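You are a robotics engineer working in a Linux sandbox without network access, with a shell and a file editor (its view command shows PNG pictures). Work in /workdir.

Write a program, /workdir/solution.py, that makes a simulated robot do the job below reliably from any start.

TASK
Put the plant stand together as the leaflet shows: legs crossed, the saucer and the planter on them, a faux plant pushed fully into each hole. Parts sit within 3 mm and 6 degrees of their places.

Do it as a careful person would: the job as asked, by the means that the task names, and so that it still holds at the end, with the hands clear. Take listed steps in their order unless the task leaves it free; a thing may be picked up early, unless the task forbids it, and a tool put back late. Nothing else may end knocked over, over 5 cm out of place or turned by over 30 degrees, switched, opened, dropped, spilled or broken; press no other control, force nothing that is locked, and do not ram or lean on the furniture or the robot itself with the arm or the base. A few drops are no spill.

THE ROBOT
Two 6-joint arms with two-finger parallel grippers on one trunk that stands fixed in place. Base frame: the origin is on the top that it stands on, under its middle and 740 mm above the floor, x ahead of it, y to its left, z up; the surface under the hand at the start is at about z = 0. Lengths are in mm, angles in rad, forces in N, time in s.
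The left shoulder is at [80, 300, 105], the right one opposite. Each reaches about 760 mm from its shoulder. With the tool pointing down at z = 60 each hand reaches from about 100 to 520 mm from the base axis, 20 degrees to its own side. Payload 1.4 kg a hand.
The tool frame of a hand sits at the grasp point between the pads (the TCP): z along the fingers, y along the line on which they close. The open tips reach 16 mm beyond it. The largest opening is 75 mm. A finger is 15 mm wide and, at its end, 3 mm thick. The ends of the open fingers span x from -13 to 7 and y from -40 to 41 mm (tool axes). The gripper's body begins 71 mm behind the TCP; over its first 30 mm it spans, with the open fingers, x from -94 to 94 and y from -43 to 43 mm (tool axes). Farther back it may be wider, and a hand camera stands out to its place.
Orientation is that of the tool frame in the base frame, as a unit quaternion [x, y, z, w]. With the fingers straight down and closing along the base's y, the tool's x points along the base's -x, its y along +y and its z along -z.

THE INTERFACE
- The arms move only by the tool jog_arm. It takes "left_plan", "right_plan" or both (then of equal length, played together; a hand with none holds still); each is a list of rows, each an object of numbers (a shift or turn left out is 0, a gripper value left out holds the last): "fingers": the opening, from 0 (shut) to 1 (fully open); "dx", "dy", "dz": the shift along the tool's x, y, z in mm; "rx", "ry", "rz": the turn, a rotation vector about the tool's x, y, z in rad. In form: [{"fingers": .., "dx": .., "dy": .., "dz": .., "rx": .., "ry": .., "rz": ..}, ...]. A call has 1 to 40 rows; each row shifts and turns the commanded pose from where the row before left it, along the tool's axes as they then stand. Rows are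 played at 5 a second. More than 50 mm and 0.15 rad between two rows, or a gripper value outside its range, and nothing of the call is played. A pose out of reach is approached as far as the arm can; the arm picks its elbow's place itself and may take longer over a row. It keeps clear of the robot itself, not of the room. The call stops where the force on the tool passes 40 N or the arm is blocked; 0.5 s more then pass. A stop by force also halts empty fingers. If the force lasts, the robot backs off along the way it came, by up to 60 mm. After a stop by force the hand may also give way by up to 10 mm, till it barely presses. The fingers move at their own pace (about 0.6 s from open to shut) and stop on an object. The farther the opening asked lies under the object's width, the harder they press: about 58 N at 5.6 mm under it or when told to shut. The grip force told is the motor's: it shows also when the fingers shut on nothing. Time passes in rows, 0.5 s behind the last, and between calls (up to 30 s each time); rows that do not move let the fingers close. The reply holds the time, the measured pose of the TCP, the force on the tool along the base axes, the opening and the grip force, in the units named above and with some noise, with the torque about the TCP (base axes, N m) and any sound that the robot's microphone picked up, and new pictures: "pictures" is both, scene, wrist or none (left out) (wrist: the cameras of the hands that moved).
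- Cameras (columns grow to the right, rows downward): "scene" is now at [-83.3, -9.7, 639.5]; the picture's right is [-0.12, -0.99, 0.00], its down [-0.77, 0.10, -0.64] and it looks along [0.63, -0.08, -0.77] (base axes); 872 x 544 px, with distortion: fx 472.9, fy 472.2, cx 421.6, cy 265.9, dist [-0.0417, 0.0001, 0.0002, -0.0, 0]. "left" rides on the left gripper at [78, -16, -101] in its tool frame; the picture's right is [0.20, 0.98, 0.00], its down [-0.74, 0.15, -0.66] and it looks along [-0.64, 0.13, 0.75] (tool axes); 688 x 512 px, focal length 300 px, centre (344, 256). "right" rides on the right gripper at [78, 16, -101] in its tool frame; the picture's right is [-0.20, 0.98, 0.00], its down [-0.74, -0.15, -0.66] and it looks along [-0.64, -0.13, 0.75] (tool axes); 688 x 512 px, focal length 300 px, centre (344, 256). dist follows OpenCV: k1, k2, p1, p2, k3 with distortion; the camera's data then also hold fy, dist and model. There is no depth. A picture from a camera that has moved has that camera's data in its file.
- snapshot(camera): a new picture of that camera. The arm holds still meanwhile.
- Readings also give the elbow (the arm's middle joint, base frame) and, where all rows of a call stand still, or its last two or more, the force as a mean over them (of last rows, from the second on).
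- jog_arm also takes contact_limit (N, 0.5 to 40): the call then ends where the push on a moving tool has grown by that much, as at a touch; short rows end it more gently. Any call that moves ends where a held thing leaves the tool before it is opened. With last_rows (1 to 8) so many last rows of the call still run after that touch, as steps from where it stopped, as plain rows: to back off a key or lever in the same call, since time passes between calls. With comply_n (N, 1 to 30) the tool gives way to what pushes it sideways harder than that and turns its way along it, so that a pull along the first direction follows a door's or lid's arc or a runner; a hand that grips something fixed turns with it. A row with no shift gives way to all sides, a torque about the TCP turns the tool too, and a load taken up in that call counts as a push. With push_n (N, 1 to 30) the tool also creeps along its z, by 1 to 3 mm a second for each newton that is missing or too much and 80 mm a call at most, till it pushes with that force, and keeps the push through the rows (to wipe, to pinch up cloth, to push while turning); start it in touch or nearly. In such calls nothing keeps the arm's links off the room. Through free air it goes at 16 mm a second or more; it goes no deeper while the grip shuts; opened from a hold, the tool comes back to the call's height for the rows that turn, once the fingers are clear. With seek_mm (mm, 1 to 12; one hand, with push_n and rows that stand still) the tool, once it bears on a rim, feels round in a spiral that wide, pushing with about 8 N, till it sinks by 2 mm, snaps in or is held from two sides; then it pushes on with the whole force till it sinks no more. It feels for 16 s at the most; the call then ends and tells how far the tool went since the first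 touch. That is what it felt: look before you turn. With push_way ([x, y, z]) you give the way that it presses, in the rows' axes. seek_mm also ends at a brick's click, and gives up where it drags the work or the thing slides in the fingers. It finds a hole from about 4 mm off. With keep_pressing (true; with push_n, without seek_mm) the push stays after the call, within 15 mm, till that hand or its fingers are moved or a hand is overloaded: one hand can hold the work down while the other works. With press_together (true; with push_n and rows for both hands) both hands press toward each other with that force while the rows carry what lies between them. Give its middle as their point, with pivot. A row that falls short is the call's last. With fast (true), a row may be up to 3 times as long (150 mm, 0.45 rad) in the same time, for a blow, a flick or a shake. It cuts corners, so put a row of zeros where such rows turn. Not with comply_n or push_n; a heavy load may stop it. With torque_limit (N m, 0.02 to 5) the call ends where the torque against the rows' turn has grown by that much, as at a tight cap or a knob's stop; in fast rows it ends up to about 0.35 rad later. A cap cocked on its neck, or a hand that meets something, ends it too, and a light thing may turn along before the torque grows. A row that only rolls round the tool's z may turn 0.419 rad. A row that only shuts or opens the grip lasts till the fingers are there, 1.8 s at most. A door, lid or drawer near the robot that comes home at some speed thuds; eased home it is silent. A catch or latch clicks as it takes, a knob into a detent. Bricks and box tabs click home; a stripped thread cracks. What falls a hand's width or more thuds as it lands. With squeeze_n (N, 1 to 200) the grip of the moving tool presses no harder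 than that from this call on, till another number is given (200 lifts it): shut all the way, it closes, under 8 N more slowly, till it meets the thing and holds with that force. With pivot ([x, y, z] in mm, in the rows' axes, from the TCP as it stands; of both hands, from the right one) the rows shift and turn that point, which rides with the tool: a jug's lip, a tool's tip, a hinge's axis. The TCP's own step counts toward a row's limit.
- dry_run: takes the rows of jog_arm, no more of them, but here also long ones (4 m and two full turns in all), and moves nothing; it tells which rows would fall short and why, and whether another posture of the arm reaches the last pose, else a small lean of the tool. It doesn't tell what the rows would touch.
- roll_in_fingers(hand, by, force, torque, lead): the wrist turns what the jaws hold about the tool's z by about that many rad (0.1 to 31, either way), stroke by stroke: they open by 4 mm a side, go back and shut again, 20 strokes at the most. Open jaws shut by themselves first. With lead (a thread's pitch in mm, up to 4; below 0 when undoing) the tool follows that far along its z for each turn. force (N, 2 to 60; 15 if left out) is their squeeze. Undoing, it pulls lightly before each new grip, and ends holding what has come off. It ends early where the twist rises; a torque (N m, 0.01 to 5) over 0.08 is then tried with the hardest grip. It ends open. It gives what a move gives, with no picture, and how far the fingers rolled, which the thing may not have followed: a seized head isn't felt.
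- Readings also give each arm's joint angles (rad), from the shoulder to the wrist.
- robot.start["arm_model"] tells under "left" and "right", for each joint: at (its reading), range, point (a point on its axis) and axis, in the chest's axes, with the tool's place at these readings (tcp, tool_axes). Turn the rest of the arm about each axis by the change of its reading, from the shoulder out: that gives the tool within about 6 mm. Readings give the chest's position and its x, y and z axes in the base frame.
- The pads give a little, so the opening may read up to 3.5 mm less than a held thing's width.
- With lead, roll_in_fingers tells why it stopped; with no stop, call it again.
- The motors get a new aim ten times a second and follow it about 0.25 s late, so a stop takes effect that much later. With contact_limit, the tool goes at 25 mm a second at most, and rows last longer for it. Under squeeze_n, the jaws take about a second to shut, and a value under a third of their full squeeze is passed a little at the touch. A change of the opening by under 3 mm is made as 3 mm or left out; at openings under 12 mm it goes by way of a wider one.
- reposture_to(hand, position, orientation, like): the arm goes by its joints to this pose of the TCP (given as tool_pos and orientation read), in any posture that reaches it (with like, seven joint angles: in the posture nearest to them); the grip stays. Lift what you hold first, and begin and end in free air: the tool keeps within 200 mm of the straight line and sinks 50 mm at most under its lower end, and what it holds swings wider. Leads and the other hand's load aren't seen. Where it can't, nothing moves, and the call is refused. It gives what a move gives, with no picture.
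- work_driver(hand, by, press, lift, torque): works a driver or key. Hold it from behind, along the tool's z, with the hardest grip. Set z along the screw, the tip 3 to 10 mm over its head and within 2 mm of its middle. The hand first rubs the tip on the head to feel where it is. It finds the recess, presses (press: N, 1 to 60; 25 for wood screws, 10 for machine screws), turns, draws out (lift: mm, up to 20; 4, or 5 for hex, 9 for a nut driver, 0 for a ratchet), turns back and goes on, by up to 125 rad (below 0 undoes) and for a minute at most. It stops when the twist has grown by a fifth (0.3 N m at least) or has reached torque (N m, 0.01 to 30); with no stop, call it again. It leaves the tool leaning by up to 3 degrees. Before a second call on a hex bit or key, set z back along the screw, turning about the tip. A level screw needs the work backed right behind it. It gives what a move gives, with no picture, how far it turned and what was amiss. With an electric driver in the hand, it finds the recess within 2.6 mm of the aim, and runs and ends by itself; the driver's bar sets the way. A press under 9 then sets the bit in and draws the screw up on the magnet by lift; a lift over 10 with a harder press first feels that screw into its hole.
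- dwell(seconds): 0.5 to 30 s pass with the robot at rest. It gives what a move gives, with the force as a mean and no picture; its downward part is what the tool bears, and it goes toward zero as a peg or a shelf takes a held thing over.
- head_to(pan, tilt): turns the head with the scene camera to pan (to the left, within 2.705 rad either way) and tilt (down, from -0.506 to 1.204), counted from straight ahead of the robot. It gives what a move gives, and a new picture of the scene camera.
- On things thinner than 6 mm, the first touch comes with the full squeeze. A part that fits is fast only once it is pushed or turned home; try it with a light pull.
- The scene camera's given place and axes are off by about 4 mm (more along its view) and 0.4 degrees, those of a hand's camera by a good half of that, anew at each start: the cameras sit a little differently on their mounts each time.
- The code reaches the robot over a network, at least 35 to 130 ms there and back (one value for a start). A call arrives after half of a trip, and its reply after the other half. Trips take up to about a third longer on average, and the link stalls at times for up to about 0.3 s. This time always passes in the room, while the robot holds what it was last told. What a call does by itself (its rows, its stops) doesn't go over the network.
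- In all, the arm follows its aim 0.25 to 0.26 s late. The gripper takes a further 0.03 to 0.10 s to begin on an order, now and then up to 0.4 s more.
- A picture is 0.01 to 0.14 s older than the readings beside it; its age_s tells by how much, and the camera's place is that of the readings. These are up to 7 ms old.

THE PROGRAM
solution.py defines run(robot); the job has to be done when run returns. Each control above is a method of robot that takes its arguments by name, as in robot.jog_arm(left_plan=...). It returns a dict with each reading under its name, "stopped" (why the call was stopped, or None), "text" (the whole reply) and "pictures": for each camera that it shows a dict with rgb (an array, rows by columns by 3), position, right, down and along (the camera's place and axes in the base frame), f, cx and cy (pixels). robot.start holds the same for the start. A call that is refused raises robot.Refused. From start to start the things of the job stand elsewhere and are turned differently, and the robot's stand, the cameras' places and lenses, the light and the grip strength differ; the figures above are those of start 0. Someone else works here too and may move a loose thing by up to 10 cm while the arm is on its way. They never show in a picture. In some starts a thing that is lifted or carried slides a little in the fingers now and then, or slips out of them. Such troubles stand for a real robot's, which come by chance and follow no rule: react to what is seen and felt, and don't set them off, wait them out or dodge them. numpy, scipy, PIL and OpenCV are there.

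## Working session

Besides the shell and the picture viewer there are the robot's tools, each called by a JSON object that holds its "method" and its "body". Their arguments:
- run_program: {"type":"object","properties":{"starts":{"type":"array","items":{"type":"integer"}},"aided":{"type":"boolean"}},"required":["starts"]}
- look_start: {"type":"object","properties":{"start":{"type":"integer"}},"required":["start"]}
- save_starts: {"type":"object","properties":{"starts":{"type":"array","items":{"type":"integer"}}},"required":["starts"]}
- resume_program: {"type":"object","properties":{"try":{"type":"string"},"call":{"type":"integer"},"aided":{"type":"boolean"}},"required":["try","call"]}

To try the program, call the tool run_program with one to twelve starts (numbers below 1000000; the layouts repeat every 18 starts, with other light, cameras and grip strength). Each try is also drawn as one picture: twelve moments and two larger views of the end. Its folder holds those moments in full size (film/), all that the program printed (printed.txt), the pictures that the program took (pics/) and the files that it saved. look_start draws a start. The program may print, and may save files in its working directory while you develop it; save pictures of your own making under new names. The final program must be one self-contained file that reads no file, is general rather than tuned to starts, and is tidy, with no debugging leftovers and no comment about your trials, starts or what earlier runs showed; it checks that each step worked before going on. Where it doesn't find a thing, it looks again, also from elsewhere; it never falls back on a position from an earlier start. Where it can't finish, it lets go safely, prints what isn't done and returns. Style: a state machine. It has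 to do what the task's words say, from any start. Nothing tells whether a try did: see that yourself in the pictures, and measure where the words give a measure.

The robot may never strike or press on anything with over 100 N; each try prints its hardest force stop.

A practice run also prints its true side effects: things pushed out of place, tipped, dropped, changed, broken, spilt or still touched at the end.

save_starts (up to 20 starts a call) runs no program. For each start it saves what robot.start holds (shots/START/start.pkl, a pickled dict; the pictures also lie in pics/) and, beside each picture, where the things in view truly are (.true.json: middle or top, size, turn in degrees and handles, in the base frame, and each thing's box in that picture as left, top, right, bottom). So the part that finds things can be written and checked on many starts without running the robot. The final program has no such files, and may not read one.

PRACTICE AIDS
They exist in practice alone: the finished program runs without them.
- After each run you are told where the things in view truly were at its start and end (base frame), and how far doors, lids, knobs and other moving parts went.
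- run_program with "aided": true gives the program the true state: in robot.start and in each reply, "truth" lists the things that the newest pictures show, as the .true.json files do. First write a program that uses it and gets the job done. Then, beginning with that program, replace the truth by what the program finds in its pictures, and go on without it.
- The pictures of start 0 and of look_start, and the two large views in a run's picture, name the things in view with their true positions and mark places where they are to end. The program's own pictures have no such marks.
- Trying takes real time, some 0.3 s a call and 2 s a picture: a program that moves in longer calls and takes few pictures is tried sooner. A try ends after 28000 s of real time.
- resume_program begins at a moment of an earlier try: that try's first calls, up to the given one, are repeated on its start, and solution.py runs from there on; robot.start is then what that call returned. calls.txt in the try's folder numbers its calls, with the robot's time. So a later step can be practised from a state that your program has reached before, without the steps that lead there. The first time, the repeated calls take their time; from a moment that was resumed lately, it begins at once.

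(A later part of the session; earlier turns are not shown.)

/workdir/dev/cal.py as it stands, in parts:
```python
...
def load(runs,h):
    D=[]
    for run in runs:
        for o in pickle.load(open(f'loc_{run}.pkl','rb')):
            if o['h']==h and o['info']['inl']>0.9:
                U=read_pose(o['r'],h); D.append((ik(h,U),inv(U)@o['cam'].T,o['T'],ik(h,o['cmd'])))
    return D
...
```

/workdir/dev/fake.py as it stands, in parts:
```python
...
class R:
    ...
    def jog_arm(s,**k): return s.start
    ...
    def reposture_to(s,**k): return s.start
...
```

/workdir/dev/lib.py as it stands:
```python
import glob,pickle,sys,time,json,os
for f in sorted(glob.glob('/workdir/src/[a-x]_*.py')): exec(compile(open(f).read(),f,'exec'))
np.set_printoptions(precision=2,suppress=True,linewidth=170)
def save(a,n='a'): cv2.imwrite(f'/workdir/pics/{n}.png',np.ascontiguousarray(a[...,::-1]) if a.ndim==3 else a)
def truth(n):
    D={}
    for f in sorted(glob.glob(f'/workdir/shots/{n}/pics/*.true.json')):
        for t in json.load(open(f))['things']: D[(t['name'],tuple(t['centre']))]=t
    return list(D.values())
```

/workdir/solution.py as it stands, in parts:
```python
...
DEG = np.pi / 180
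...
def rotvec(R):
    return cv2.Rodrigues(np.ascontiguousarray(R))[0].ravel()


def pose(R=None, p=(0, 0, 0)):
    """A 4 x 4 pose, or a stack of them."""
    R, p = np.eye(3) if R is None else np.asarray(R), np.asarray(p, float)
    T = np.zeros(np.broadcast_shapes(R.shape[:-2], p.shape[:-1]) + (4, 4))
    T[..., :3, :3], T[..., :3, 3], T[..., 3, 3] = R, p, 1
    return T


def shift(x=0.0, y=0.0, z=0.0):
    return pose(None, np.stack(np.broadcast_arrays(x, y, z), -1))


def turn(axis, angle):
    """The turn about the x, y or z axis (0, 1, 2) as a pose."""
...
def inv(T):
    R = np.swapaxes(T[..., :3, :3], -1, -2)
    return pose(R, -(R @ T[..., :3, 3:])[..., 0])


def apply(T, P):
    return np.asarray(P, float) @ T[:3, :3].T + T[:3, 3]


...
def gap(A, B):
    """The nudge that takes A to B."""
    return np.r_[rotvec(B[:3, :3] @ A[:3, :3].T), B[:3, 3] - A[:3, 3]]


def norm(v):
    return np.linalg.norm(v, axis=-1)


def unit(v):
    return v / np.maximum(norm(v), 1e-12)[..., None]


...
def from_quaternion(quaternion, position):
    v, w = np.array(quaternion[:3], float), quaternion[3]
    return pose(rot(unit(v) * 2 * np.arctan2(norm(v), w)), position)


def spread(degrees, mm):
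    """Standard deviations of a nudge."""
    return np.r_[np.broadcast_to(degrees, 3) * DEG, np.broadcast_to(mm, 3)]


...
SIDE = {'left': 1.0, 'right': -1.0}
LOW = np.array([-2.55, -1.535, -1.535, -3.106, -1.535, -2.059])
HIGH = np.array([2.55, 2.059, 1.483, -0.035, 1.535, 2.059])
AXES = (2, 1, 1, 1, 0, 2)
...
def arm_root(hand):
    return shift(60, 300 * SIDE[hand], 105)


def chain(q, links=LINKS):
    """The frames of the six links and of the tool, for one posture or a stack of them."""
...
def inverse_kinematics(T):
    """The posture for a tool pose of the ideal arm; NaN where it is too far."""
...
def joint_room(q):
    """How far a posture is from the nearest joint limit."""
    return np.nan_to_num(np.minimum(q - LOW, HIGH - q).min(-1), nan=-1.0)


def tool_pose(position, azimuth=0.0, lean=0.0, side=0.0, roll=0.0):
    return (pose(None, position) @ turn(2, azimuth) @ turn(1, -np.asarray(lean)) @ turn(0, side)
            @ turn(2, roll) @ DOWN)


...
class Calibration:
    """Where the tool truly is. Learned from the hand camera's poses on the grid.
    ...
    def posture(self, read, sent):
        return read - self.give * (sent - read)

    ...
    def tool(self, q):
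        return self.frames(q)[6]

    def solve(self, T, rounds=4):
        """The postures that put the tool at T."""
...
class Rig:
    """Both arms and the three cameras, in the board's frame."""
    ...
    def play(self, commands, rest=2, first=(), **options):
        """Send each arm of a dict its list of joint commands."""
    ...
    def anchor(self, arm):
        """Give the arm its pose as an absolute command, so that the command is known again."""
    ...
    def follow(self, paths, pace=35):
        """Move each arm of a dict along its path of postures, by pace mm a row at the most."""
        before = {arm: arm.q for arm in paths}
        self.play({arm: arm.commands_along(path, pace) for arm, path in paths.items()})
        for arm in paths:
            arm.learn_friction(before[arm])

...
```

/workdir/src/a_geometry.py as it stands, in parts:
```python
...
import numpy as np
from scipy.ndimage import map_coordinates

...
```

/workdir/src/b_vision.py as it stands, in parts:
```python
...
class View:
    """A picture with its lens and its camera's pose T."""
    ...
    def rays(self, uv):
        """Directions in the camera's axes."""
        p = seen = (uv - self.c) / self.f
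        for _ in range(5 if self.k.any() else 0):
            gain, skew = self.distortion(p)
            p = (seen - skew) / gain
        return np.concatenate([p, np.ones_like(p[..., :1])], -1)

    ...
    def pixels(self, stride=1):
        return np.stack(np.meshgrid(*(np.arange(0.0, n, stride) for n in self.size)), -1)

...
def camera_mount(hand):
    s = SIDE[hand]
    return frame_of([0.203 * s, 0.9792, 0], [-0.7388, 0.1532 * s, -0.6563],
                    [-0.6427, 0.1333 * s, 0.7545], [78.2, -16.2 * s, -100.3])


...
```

```bash
cd /workdir/dev; cat > e10.py <<'E'
np.set_printoptions(precision=2,suppress=True,linewidth=170)
def run(robot):
    base=shift(-368,-3,-6); rig=Rig(robot,base,robot.start); L,R=rig.arms
    rig.follow({a:[a.model.solve(base@tool_pose([400,292*SIDE[a.hand],z],0,l)) for z,l in ((140,0),(180,.25),(220,.45))] for a in rig.arms})
    for a in rig.arms: rig.anchor(a)
    rig.follow({L:[L.model.solve(base@tool_pose([330,230,230],-.3,.7))],R:[R.model.solve(base@tool_pose([380,-230,230],.3,.7))]})
    q0={a:a.read.copy() for a in rig.arms}; w=np.array([.45,1,-1,1.25,1,.8])*DEG
    def centre(tag):
        rig.play({a:[q0[a]+w*1.7*(1-i/24)*np.sin(i*np.pi/2) for i in range(25)] for a in rig.arms},rest=0)
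        print(tag,*[gap(chain(q0[a])[6],chain(a.read)[6])/spread(1,1) for a in rig.arms])
    def home():
        for a in rig.arms: a.read=q0[a]; rig.anchor(a)
    def loop(D,n,calls):
        for c in range(calls):
            rig.play({a:[inverse_kinematics(chain(q0[a])[6]@D),q0[a]]*n for a in rig.arms},rest=0)
    home(); centre('home'); centre('again'); home(); centre('home')
    for tag,D in (('cross',shift(y=15)@turn(2,.05)),('shift',shift(5,15,5)),('turn',turn(2,.05)@turn(0,.03))):
        loop(D,10,1); centre(tag+' one call'); home()
        loop(D,1,10); centre(tag+' ten calls'); home()
E
cat ../src/[a-d]_*.py e10.py > ../solution.py
```

```text
(no output)
```

{"method": "run_program", "body": {"starts": [11]}}

```text
start 11: the program ran to its end; ended at 114 s after 62 calls; force stops 0; side effects: none; picture: runs/015_start11/film.png
truly, at the start (base frame, mm): crossing leg frame middle [428.0, -197.0, 69.0], turned 0.0 degrees; gilt saucer middle [248.0, 176.0, 14.0], turned 81.0 degrees; white planter middle [448.0, 218.0, 47.0], turned -90.0 degrees; faux cactus middle [472.0, -14.0, 21.0], turned 23.0 degrees; faux succulent middle [123.0, -174.0, 29.0], turned 106.0 degrees; faux succulent middle [243.0, -381.0, 29.0], turned 49.0 degrees; plant stand leaflet middle [644.0, 209.0, 133.0], turned -92.0 degrees; notched leg frame middle [368.0, 3.0, 69.0], turned -90.0 degrees; planter project board middle [368.0, 3.0, 15.0], turned -90.0 degrees
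truly, at the end (base frame, mm): crossing leg frame middle [428.0, -197.0, 69.0], turned 0.0 degrees; gilt saucer middle [248.0, 176.0, 14.0], turned 81.0 degrees; white planter middle [448.0, 218.0, 47.0], turned -90.0 degrees; faux cactus middle [472.0, -14.0, 21.0], turned 23.0 degrees; faux succulent middle [123.0, -174.0, 29.0], turned 106.0 degrees; faux succulent middle [243.0, -381.0, 29.0], turned 49.0 degrees; notched leg frame middle [368.0, 3.0, 69.0], turned -90.0 degrees; planter project board middle [368.0, 3.0, 15.0], turned -90.0 degrees; plant stand leaflet middle [644.0, 209.0, 133.0], turned -92.0 degrees
home [ 0.15  0.24  0.04  0.2   0.1  -1.3 ] [-0.14  0.24 -0.04 -0.1  -0.5  -1.  ]
again [ 0.09  0.14  0.16 -0.1   0.2  -1.1 ] [-0.14  0.24 -0.04 -0.2  -1.   -1.1 ]
home [ 0.24  0.59 -0.07  0.2  -0.3  -2.5 ] [-0.02  0.11  0.01 -0.3  -0.   -1.  ]
cross one call [ 0.26  0.18 -0.29 -1.6  -0.5  -1.  ] [-0.16  0.08  0.07  0.1   1.1  -1.  ]
cross ten calls [ 0.18  0.23 -0.06 -0.2  -0.3  -0.7 ] [-0.25  0.22 -0.08 -1.   -0.4  -2.7 ]
shift one call [ 0.19  0.45 -0.33 -1.6  -0.1  -1.6 ] [-0.18  0.45 -0.03 -0.1   0.5  -3.4 ]
shift ten calls [ 0.26  0.44 -0.18 -0.1   0.3  -3.3 ] [-0.18  0.49 -0.05 -0.8   0.5  -2.4 ]
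turn one call [ 0.08  0.25 -0.1  -0.4   0.   -0.7 ] [-0.12  0.35 -0.14 -0.8  -0.1  -1.4 ]
turn ten calls [ 0.11  0.2  -0.23 -0.3  -0.6  -0.9 ] [-0.09  0.35  0.11 -0.7   0.7  -1.3 ]
```

```bash
cd /workdir/src; cat > d_arm.py <<'E'
# ---------------------------------------------------------------- arms
# Friction gives each joint a dead band. A joint is moved by commanding it past the band's edge
# and is then left with its command in the band's middle. For a small step the command only
# flicks past the edge, as a joint that is dragged breaks loose with a jump.

FRICTION = np.array([0.65, 1.15, 1.1, 1.3, 1.15, 0.85]) * DEG
SUBSETS = (np.arange(1, 64)[:, None] >> np.arange(6)) & 1
OPENING = 75.0


class Trouble(Exception):
    """A step that didn't work out."""


class Arm:
    """One arm: its readings, its command and what is known of its joints' dead bands."""

    def __init__(self, hand, base, reply):
        self.hand = hand
        self.model = Calibration(hand, base)
        self.bias, self.band = np.zeros(6), FRICTION.copy()
        self.sent = None
        self.adrift = True
        self.held = None
        self.take(reply)

    def take(self, reply):
        value = lambda key: reply[f'{self.hand}_{key}']
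        T = from_quaternion(value('orientation'), value('tool_pos'))
        self.read = inverse_kinematics(inv(arm_root(self.hand)) @ T)
        self.width, self.force = value('width'), np.array(value('contact_force'))
        if self.sent is None:
            self.sent = self.read.copy()

    @property
    def q(self):
        return self.model.posture(self.read, self.sent)

    @property
    def T(self):
        return self.model.tool(self.q)

    def jacobian(self, point):
        frames = self.model.frames(self.q)
        axes = np.array([F[:3, axis] for F, axis in zip(frames, AXES)])
        return np.c_[axes, np.cross(axes, [apply(frames[6], point) - F[:3, 3] for F in frames[:6]])].T

    def drag(self, path, pace):
        """Commands that drag the joints along a path of postures, and the way each goes last."""
        commands, way, last = [self.sent], np.zeros(6), self.q
        for q in path:
            way = np.where(abs(q - last) > 0.15 * DEG, np.sign(q - last), way)
            lead = self.bias + 0.85 * way * self.band
            commands += [last + lead, q + lead] if norm(q - last) > 0.1 else [q + lead]
            last = q
        return rows_through([*commands, commands[-1], commands[-1], last + self.bias], pace), way

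    def best_step(self, goal, point, allowed):
        """The joint step toward a goal that does best, given that each moved joint scatters."""
        local = pose(None, point)
        J, error = self.jacobian(point) / allowed[:, None], gap(self.T @ local, goal @ local) / allowed
        K = J * SUBSETS[:, None]
        KT = np.swapaxes(K, 1, 2)
        steps = np.linalg.solve(KT @ K + np.eye(6) / (3 * DEG)**2, KT @ error[:, None])[..., 0]
        scatter = np.minimum(0.06 * DEG + 0.25 * abs(steps), 0.2 * DEG) * SUBSETS
        return steps[np.argmin(norm(error - steps @ J.T)**2 + scatter**2 @ norm(J.T)**2)]

    def flick(self, step):
        """Commands that move the joints by a small step, and the share of it that each passes on."""
        small = abs(step) < 0.35 * DEG
        share = np.where(small, 0.35, 0.85)
        middle = self.q + self.bias + step
        peak = self.q + self.bias + np.sign(step) * self.band + step / share
        rows = [peak, middle] if small.all() else [peak] + [np.where(small, middle, peak)] * 2 + [middle]
        return rows_through([self.sent, *rows], 45), share

    def learn(self, way, shortfall):
        """Shift the dead bands' edges by what the joints fell short in the way they went."""
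        shortfall = np.clip(shortfall, -0.6 * DEG, 0.6 * DEG) * abs(way)
        self.bias = np.clip(self.bias + 0.25 * way * shortfall, -3 * DEG, 3 * DEG)
        self.band = np.clip(self.band + 0.3 * shortfall, 0.5 * FRICTION, 2 * FRICTION)


def rows_through(commands, pace):
    """Joint commands filled in, so that the tool goes about pace mm a row at the most."""
    commands, rows = np.clip(commands, LOW, HIGH), []
    for a, b in zip(commands, commands[1:]):
        T = chain(np.linspace(a, b, 9))[6]
        moves = np.array([gap(A, B) for A, B in zip(T, T[1:])])
        count = 8 * max(norm(moves[:, 3:]).max(), 320 * norm(moves[:, :3]).max()) / pace
        rows += list(np.linspace(a, b, int(count) + 2)[1:])
    return rows


class Rig:
    """Both arms and the three cameras, in the board's frame."""

    def __init__(self, robot, base, reply):
        self.robot, self.base, self.reply = robot, base, reply
        self.arms = [Arm(hand, base, reply) for hand in SIDE]

    def take(self, reply):
        self.reply = reply
        for arm in self.arms:
            arm.take(reply)

    def play(self, commands, rest=0, first=(), **options):
        """Send each arm of a dict its list of joint commands."""
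        plans = {}
        for arm, rows in commands.items():
            T = chain(np.array([arm.sent, *rows]))[6]
            plans[arm] = [dict(zip(('rx', 'ry', 'rz', 'dx', 'dy', 'dz'), gap(np.eye(4), D).tolist()))
                          for D in inv(T[:-1]) @ T[1:]]
        length = max(map(len, plans.values())) + rest
        for arm, plan in plans.items():
            plan += [{} for _ in range(length - len(plan))]
            plan[0].update(first)
            arm.sent = [arm.sent, *commands[arm]][-1]
        for k in range(0, length, 40):
            rows = {f'{arm.hand}_plan': plan[k:k + 40] for arm, plan in plans.items()}
            self.take(self.robot.jog_arm(**rows, **options))
            if self.reply['stopped'] or 'out of reach' in self.reply['text']:
                for arm in plans:
                    arm.sent, arm.adrift = arm.read.copy(), True
                raise Trouble(f'the arm was stopped: {self.reply["stopped"] or "out of reach"}')

    def anchor(self, arm):
        """Give the arm its own pose as an absolute command, so that the command is known."""
        arm.sent = np.clip(arm.read, LOW + 0.01, HIGH - 0.01)
        T = arm_root(arm.hand) @ chain(arm.sent)[6]
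        v = rotvec(T[:3, :3])
        quaternion = np.r_[unit(v) * np.sin(norm(v) / 2), np.cos(norm(v) / 2)]
        self.take(self.robot.reposture_to(hand=arm.hand, position=T[:3, 3].tolist(),
                                          orientation=quaternion.tolist()))
        arm.adrift = False

    def follow(self, paths, pace=35):
        """Move each arm of a dict along its path of postures."""
        drags = {arm: arm.drag(path, pace) for arm, path in paths.items()}
        self.play({arm: rows for arm, (rows, _) in drags.items()})
        for arm, (_, way) in drags.items():
            arm.learn(way, (paths[arm][-1] - arm.q) * way)

    def step(self, arm, goal, point, allowed, free=True):
        """One small step of a point of the tool toward where goal puts it."""
        before, step = arm.q, arm.best_step(goal, point, allowed)
        rows, share = arm.flick(step)
        self.play({arm: rows})
        if free:
            arm.learn(np.sign(step), (step - (arm.q - before)) * np.sign(step) / share)

    def settle(self, arm, goal, point=np.zeros(3), allowed=spread(1, 1), tries=8):
        """Step till a point of the tool is as near its goal as allowed. Returns the error."""
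        local = pose(None, point)
        for left in range(tries, -1, -1):
            error = gap(arm.T @ local, goal @ local)
            if not left or max(norm((error / allowed).reshape(2, 3))) < 1:
                return error
            self.step(arm, goal, point, allowed)

    def grip(self, arm, width, force=200):
        self.play({arm: []}, 6, {'fingers': float(np.clip(width / OPENING, 0, 1))}, squeeze_n=force)


E
cd ../dev; cat > e6.py <<'E'
import pickle,time
np.set_printoptions(precision=2,suppress=True,linewidth=170)
def run(robot):
    base=shift(-368,-3,-6); rig=Rig(robot,base,robot.start); L,R=rig.arms
    rig.follow({a:[a.model.solve(base@tool_pose([400,292*SIDE[a.hand],z],0,l)) for z,l in ((140,0),(180,.25),(220,.45))] for a in rig.arms})
    for a in rig.arms: rig.anchor(a)
    rng=np.random.default_rng(1); t0=time.time(); A=spread(.7,[.5,.5,1.5]); o=np.zeros(3)
    for k in range(12):
        a=rig.arms[k%2]; s=SIDE[a.hand]
        while 1:
            G=base@tool_pose([rng.uniform(280,400),s*rng.uniform(100,200),rng.uniform(215,230)],-s*rng.uniform(0,.8),rng.uniform(.4,.9),0,rng.uniform(-.5,.5))
            if joint_room(a.model.solve(G))>.1: break
        rig.follow({a:[a.model.solve(G)]}); out=[]
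        def err(G): e=gap(a.T,G); return f'{norm(e[3:5]):.1f},{e[5]:.0f}'
        play=rig.play
        def logged(*x,**k): play(*x,**k); out.append(err(G)); 
        rig.play=logged
        out.append(err(G)); rig.settle(a,G,o,A); out.append('|')
        G=shift(*rng.normal(0,1.5,3))@G; rig.settle(a,G,o,A); out.append('|')
        for i in range(5):
            G=shift(z=-6)@G; rig.step(a,G,o,A)
        print(a.hand[0],' '.join(out)); rig.play=play
    for a in rig.arms: print(a.bias/DEG,a.band/DEG)
    print(time.time()-t0)
E
cat ../src/[a-d]_*.py e6.py > ../solution.py
```

```text
(no output)
```

{"method": "run_program", "body": {"starts": [11]}}

```text
start 11: the program ran to its end; ended at 245 s after 179 calls; force stops 0; side effects: none; picture: runs/016_start11/film.png
truly, at the start (base frame, mm): crossing leg frame middle [428.0, -197.0, 69.0], turned 0.0 degrees; gilt saucer middle [248.0, 176.0, 14.0], turned 81.0 degrees; white planter middle [448.0, 218.0, 47.0], turned -90.0 degrees; faux cactus middle [472.0, -14.0, 21.0], turned 23.0 degrees; faux succulent middle [123.0, -174.0, 29.0], turned 106.0 degrees; faux succulent middle [243.0, -381.0, 29.0], turned 49.0 degrees; plant stand leaflet middle [644.0, 209.0, 133.0], turned -92.0 degrees; notched leg frame middle [368.0, 3.0, 69.0], turned -90.0 degrees; planter project board middle [368.0, 3.0, 15.0], turned -90.0 degrees
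truly, at the end (base frame, mm): crossing leg frame middle [428.0, -197.0, 69.0], turned 0.0 degrees; gilt saucer middle [248.0, 176.0, 14.0], turned 81.0 degrees; white planter middle [448.0, 218.0, 47.0], turned -90.0 degrees; faux cactus middle [472.0, -14.0, 21.0], turned 23.0 degrees; faux succulent middle [123.0, -174.0, 29.0], turned 106.0 degrees; faux succulent middle [243.0, -381.0, 29.0], turned 49.0 degrees; notched leg frame middle [368.0, 3.0, 69.0], turned -90.0 degrees; planter project board middle [368.0, 3.0, 15.0], turned -90.0 degrees; plant stand leaflet middle [644.0, 209.0, 133.0], turned -92.0 degrees
l 1.7,2 0.8,1 0.2,0 | 0.8,0 0.6,-0 0.5,0 | 3.3,3 1.3,-2 2.1,4 1.6,-2 0.4,-2
r 1.6,1 1.0,-2 1.3,2 0.8,-1 1.4,2 1.1,1 0.9,-2 1.1,1 1.1,0 | 2.4,0 0.7,1 0.3,0 | 0.3,-0 2.0,-0 0.6,-1 0.4,-0 1.2,0
l 0.3,3 1.7,0 1.1,0 0.6,0 0.8,-0 0.8,-0 1.3,-0 0.7,-0 0.5,-1 | 6.5,-1 0.6,-1 0.7,2 0.9,-2 0.4,0 0.4,0 0.4,0 0.1,0 | 0.3,3 2.0,-1 1.1,1 3.2,-1 0.2,-0
r 1.5,-1 0.4,1 | 0.4,-0 | 1.6,-2 0.9,5 0.4,-1 1.2,3 1.8,-3
l 1.5,1 2.2,0 0.6,0 0.1,0 | 1.5,-1 0.8,-1 1.0,1 0.1,1 | 1.1,1 0.6,-1 1.6,-2 0.8,2 0.9,-3
r 1.0,-1 0.2,0 | 0.7,1 1.3,1 1.0,0 1.0,0 0.7,0 0.9,-2 1.0,-2 1.1,1 | 0.5,2 2.0,0 1.1,1 1.4,-1 1.3,-1
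l 3.4,-1 0.8,2 0.6,0 0.3,0 | | 1.9,-5 3.0,0 0.9,-0 0.6,-2 1.3,3
r 2.3,-1 0.7,1 0.6,1 0.4,-2 0.9,-1 0.2,-1 | 2.2,3 0.9,-2 0.4,2 0.3,1 0.3,1 0.2,0 | 0.9,-1 1.5,-0 1.3,-0 0.6,-0 0.7,-1
l 4.2,-1 0.9,-1 2.0,-0 0.8,-0 0.4,0 | 1.8,0 0.6,1 0.3,1 | 1.3,-0 2.2,-1 0.4,-2 1.7,2 1.1,-0
r 2.5,-2 1.7,1 1.0,-1 0.4,-1 1.1,-1 0.5,-1 0.6,-1 0.3,-1 1.1,2 | 2.1,-2 1.6,3 0.9,1 0.8,1 0.4,1 | 1.1,2 2.2,-0 0.2,-1 0.3,1 1.3,-2
l 0.5,-1 0.2,-1 | 2.8,1 0.9,-0 0.8,0 1.1,1 1.3,1 1.2,-2 1.2,2 0.4,-1 | 2.5,4 1.1,-2 0.9,-1 1.3,1 0.5,-2
r 0.7,3 2.0,-0 2.2,-1 1.3,-1 0.4,-1 1.0,2 0.4,1 0.7,1 0.4,-1 | 0.2,0 1.4,-4 0.3,-0 | 3.5,-0 0.5,1 2.3,-3 0.1,-3 1.1,1
[ 0.01 -0.03 -0.91  0.43 -0.13  0.18] [0.66 1.02 0.95 1.23 1.35 1.08]
[ 0.1  -0.1  -0.69  0.17 -0.17  0.02] [1.01 0.95 1.06 1.16 1.44 0.89]
150.240394115448
```

```bash
cd /workdir/src; sed -i 's/^from scipy.ndimage import map_coordinates/from scipy.ndimage import map_coordinates\nfrom scipy.sparse.csgraph import dijkstra\nfrom scipy.spatial import ConvexHull/; 1s/^/from functools import lru_cache\nfrom itertools import product\n\n/' a_geometry.py
cat > e_solids.py <<'E'
# ---------------------------------------------------------------- solids

class Hull:
    """A convex solid, given by its corners."""

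    def __init__(self, corners):
        self.corners = np.array(corners, float)
        hull = ConvexHull(self.corners)
        self.planes, self.faces = np.unique(hull.equations.round(5), axis=0), hull.simplices

    def distance(self, P):
        return (P @ self.planes[:, :3].T + self.planes[:, 3]).max(-1)

    def blocks(self, eye, P):
        a, b = (Q @ self.planes[:, :3].T + self.planes[:, 3] for Q in (eye, P))
        t = a / np.where(a == b, 1e-9, a - b)
        return np.where(a >= b, t, 0).max(-1).clip(0) < np.where(a < b, t, 1).min(-1).clip(None, 1)

    def skin(self, pitch):
        """Points on the surface, about pitch apart."""
        edges, faces = [self.corners], []
        for triangle in self.corners[self.faces]:
            n = int(2 * np.ptp(triangle, axis=0).max() / pitch) + 2
            share = np.array([(i, j, n - i - j) for i in range(n + 1) for j in range(n + 1 - i)]) / n
            edges.append(share[share.min(1) == 0] @ triangle)
            faces.append(share @ triangle)
        P = np.concatenate(edges + faces)
        return P[np.unique(np.floor(P / pitch), axis=0, return_index=True)[1]]


def box(x, y, z):
    return Hull(list(product(x, y, z)))


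class Ring:
    """An upright tube about the z axis, or with no bore a cylinder."""

    def __init__(self, bore, radius, bottom, top):
        self.bore, self.radius, self.bottom, self.top = bore, radius, bottom, top

    def distance(self, P):
        r, z = norm(P[..., :2]), P[..., 2]
        across = np.maximum(r - self.radius, self.bore - r if self.bore else -np.inf)
        along = np.maximum(self.bottom - z, z - self.top)
        return np.hypot(across.clip(0), along.clip(0)) + np.maximum(across, along).clip(None, 0)

    def blocks(self, eye, P):
        d = P - eye + 1e-9
        a, b = (d[:, :2]**2).sum(1), d[:, :2] @ eye[:2]
        root = np.sqrt(np.maximum(b * b - a * (eye[:2] @ eye[:2] - self.radius**2), 0))
        low, high = np.sort([(z - eye[2]) / d[:, 2] for z in (self.bottom, self.top)], 0)
        enter, leave = np.maximum((-b - root) / a, low).clip(0), np.minimum((root - b) / a, high).clip(None, 1)
        widest = np.maximum(*(norm(eye[:2] + t[:, None] * d[:, :2]) for t in (enter, leave)))
        return (enter < leave) & (widest > self.bore)

    def skin(self, pitch):
        P = []
        for r in np.linspace(self.radius, self.bore, int((self.radius - self.bore) / pitch) + 1):
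            a = np.linspace(0, 2 * np.pi, int(2 * np.pi * r / pitch) + 4, endpoint=False)
            levels = int((self.top - self.bottom) / pitch) * (r == self.radius) + 2
            P += [np.c_[r * np.cos(a), r * np.sin(a), 0 * a + z] for z in np.linspace(self.bottom, self.top, levels)]
        return np.concatenate(P)


def distance(bodies, P):
    """The distance of points from the nearest of some (solid, pose) pairs."""
    return np.min([solid.distance(apply(inv(T), P)) for solid, T in bodies], 0)


def hidden(bodies, eye, P, slack=1.5):
    """Which points some (solid, pose) pairs hide from the eye."""
    P, out = P + slack * unit(eye - P), np.zeros(len(P), bool)
    for solid, T in bodies:
        out |= solid.blocks(apply(inv(T), eye), apply(inv(T), P))
    return out


# A finger by its sections: z, its back edge's x and its thickness.
FINGER_SECTIONS = ((15.4, -6, 2.8), (-14, -29, 7.2), (-36, -56, 17), (-58, -94, 25))
FINGER = {side: [Hull([(x, side * y, z) for z, back, thick in pair for x in (back, 6.6) for y in (0, thick)])
                 for pair in zip(FINGER_SECTIONS, FINGER_SECTIONS[1:])] for side in (1, -1)}
PALM = [(box((-94, 6), (-43, 43), (-88, -58)), shift()), (Ring(0, 30, -150, -88), shift(-44)),
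        (box((-96, -66), (-25, 25), (-110, -88)), shift()), (box((-16, 70), (-9, 9), (-128, -108)), shift())]
CAMERA_CASE = box((-18, 18), (-18, 18), (-30, 2))
# The links, each with its frame's number.
LIMBS = [(0, Ring(0, 48, -105, 45)), (1, box((-32, 32), (-34, 34), (0, 190))),
         (1, box((-42, 42), (-48, 48), (190, 306))), (2, box((-30, 280), (-32, 32), (25, 95))),
         (3, box((-35, 35), (-42, 42), (-105, 35)))]
LIMB_SKINS = [(i, solid.skin(25)) for i, solid in LIMBS[2:]]


def hand_bodies(hand, width):
    fingers = [(piece, shift(y=side * width / 2)) for side in FINGER for piece in FINGER[side]]
    return fingers + PALM + [(CAMERA_CASE, camera_mount(hand))]


@lru_cache(maxsize=None)
def solid_skin(solid, pitch):
    return solid.skin(pitch)


def hand_skin(hand, width):
    tips = [FINGER[side][0] for side in FINGER]
    return np.concatenate([apply(T, solid_skin(solid, 5 if solid in tips else 12))
                           for solid, T in hand_bodies(hand, width)])


def arm_bodies(arm, q=None, width=None):
    frames = arm.model.frames(arm.q if q is None else q)
    return ([(solid, frames[i]) for i, solid in LIMBS]
            + [(solid, frames[6] @ T) for solid, T in hand_bodies(arm.hand, arm.width if width is None else width)])


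E
cd ../dev; cat > t4.py <<'E'
from lib import *
L=pickle.load(open('../runs/008_start7/log.pkl','rb'))
base=shift(-368,97,-6); ims=[]
for i in (-8,-6,-4):
    r=L[i]['r']; arms=[Arm(h,base,r) for h in SIDE]
    for h in (('left','scene') if i!=-6 else ('left','right')):
        v=View(h,r['pictures'][h]); v.T=base@v.T
        if h!='scene':
            a=arms[h=='right']
        im=v.rgb.copy(); uv=v.pixels(2).reshape(-1,2); P=apply(v.T,v.rays(uv)*700)
        m=hidden([b for a in arms for b in arm_bodies(a) if not (a.hand==h and b[0] is CAMERA_CASE)],v.T[:3,3],P).reshape(v.size[::-1]//2)
        m=cv2.resize(m.astype(np.uint8),tuple(v.size)); im[m!=cv2.erode(m,np.ones((3,3)))]=(255,0,0)
        ims.append(cv2.resize(im if h=='scene' else im[::-1,::-1],(600,420)))
save(np.vstack([np.hstack(ims[0::2]),np.hstack(ims[1::2])])); print(len(hand_skin('left',50)),[len(s) for i,s in LIMB_SKINS])
E
python3 t4.py
```

```text
Traceback (most recent call last):
  File "/workdir/dev/t4.py", line 7, in <module>
    v=View(h,r['pictures'][h]); v.T=base@v.T
             ~~~~~~~~~~~~~^^^
KeyError: 'left'
```

View /workdir/pics/a.png

```text
The path /workdir/pics/a.png does not exist. Please provide a valid path.
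```

```bash
cd /workdir; ls; ls src dev runs; wc -l src/*; cat src/a_geometry.py
```

```text
dev
pics
runs
shots
solution.py
src
start0
dev:
cal.py
cal2.py
cam.py
cams11.pkl
col.py
devbase.py
e1.py
e10.py
e2.py
e3.py
e4.py
e5.py
e6.py
e7.py
e8.py
e9.py
fake.py
fing.py
fixloc.py
grid.py
h0.py
h1.py
h2.py
h3.py
h4.py
h5.py
h6.py
h7.py
hyst.pkl
kin.py
lib.py
loc_005_start11.pkl
loc_005_start29.pkl
loc_006_start11.pkl
p2.py
p3.py
p4.py
plane.py
plot.py
sheet.py
t1.py
t2.py
t3.py
t4.py

runs:
002_start1
003_start0
005_start11
005_start29
006_start11
007_start1
008_start7
009_start11
010_start11
011_start11
012_start11
013_start11
014_start11
015_start11
016_start11

src:
a_geometry.py
b_vision.py
c_calib.py
d_arm.py
e_solids.py
  154 src/a_geometry.py
  234 src/b_vision.py
   83 src/c_calib.py
  164 src/d_arm.py
  113 src/e_solids.py
  748 total
from functools import lru_cache
from itertools import product

import cv2
import numpy as np
from scipy.ndimage import map_coordinates
from scipy.sparse.csgraph import dijkstra
from scipy.spatial import ConvexHull

# ---------------------------------------------------------------- geometry

DEG = np.pi / 180
X, Y, Z = np.eye(3)


def rot(v):
    return cv2.Rodrigues(np.asarray(v, float))[0]


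def rotvec(R):
    return cv2.Rodrigues(np.ascontiguousarray(R))[0].ravel()


def pose(R=None, p=(0, 0, 0)):
    """A 4 x 4 pose, or a stack of them."""
    R, p = np.eye(3) if R is None else np.asarray(R), np.asarray(p, float)
    T = np.zeros(np.broadcast_shapes(R.shape[:-2], p.shape[:-1]) + (4, 4))
    T[..., :3, :3], T[..., :3, 3], T[..., 3, 3] = R, p, 1
    return T


def shift(x=0.0, y=0.0, z=0.0):
    return pose(None, np.stack(np.broadcast_arrays(x, y, z), -1))


def turn(axis, angle):
    """The turn about the x, y or z axis (0, 1, 2) as a pose."""
    angle = np.asarray(angle, float)
    i, j = (axis + 1) % 3, (axis + 2) % 3
    T = np.zeros(angle.shape + (4, 4))
    T[..., axis, axis] = T[..., 3, 3] = 1
    T[..., i, i] = T[..., j, j] = np.cos(angle)
    T[..., j, i] = np.sin(angle)
    T[..., i, j] = -T[..., j, i]
    return T


def inv(T):
    R = np.swapaxes(T[..., :3, :3], -1, -2)
    return pose(R, -(R @ T[..., :3, 3:])[..., 0])


def apply(T, P):
    return np.asarray(P, float) @ T[:3, :3].T + T[:3, 3]


def nudge(T, x):
    """T turned by x[:3] about its own origin and shifted by x[3:], both in the outer axes."""
    return pose(rot(x[:3]) @ T[:3, :3], T[:3, 3] + x[3:])


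def gap(A, B):
    """The nudge that takes A to B."""
    return np.r_[rotvec(B[:3, :3] @ A[:3, :3].T), B[:3, 3] - A[:3, 3]]


def norm(v):
    return np.linalg.norm(v, axis=-1)


def unit(v):
    return v / np.maximum(norm(v), 1e-12)[..., None]


def wrap(angle, period=2 * np.pi):
    return (angle + period / 2) % period - period / 2


def heading(T):
    return np.arctan2(T[1, 0], T[0, 0])


def tilt(T):
    return np.arccos(np.clip(T[2, 2], -1, 1))


def frame_of(right, down, along, position):
    U, _, V = np.linalg.svd(np.array([right, down, along], float).T)
    return pose(U @ V, position)


def from_quaternion(quaternion, position):
    v, w = np.array(quaternion[:3], float), quaternion[3]
    return pose(rot(unit(v) * 2 * np.arctan2(norm(v), w)), position)


def spread(degrees, mm):
    """Standard deviations of a nudge."""
    return np.r_[np.broadcast_to(degrees, 3) * DEG, np.broadcast_to(mm, 3)]


# ---------------------------------------------------------------- kinematics
# Joints: yaw, shoulder, elbow, wrist pitch, wrist yaw, roll. At zero the upper arm stands
# upright and the tool points down. Positions count from the arm's own first joint.

SIDE = {'left': 1.0, 'right': -1.0}
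LOW = np.array([-2.55, -1.535, -1.535, -3.106, -1.535, -2.059])
HIGH = np.array([2.55, 2.059, 1.483, -0.035, 1.535, 2.059])
AXES = (2, 1, 1, 1, 0, 2)
DOWN = pose(np.diag([-1.0, 1.0, -1.0]))
LINKS = np.array([shift(), shift(20), shift(z=264), shift(245, 0, 60), shift(z=-74), shift(),
                  DOWN @ shift(44, 0, 166.3)])


def arm_root(hand):
    return shift(60, 300 * SIDE[hand], 105)


def chain(q, links=LINKS):
    """The frames of the six links and of the tool, for one posture or a stack of them."""
    frames, T = [], links[0]
    for i, axis in enumerate(AXES):
        frames.append(T @ turn(axis, q[..., i]))
        T = frames[-1] @ links[i + 1]
    return frames + [T]


def inverse_kinematics(T):
    """The posture for a tool pose of the ideal arm; NaN where it is too far."""
    wrist = T @ inv(LINKS[6])
    x, y, z = np.moveaxis(wrist[..., :3, 3], -1, 0)
    yaw = np.arctan2(y, x)
    M = turn(2, -yaw) @ wrist
    pitch = np.arctan2(M[..., 0, 2], M[..., 2, 2])
    r, z = np.hypot(x, y) - 20 + 74 * np.sin(pitch), z + 74 * np.cos(pitch)
    span = np.hypot(r, z)
    with np.errstate(invalid='ignore'):
        shoulder = np.arctan2(r, z) - np.arccos((264**2 + span**2 - 245**2 - 60**2) / (528 * span))
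    fore = np.arctan2(60, 245) - np.arctan2(z - 264 * np.cos(shoulder), r - 264 * np.sin(shoulder))
    return np.stack([yaw, shoulder, fore - shoulder, wrap(pitch - fore + np.pi / 2) - np.pi / 2,
                     np.arcsin(np.clip(-M[..., 1, 2], -1, 1)),
                     np.arctan2(M[..., 1, 0], M[..., 1, 1])], -1)


def joint_room(q):
    """How far a posture is from the nearest joint limit."""
    return np.nan_to_num(np.minimum(q - LOW, HIGH - q).min(-1), nan=-1.0)


def tool_pose(position, azimuth=0.0, lean=0.0, side=0.0, roll=0.0):
    return (pose(None, position) @ turn(2, azimuth) @ turn(1, -np.asarray(lean)) @ turn(0, side)
            @ turn(2, roll) @ DOWN)
```

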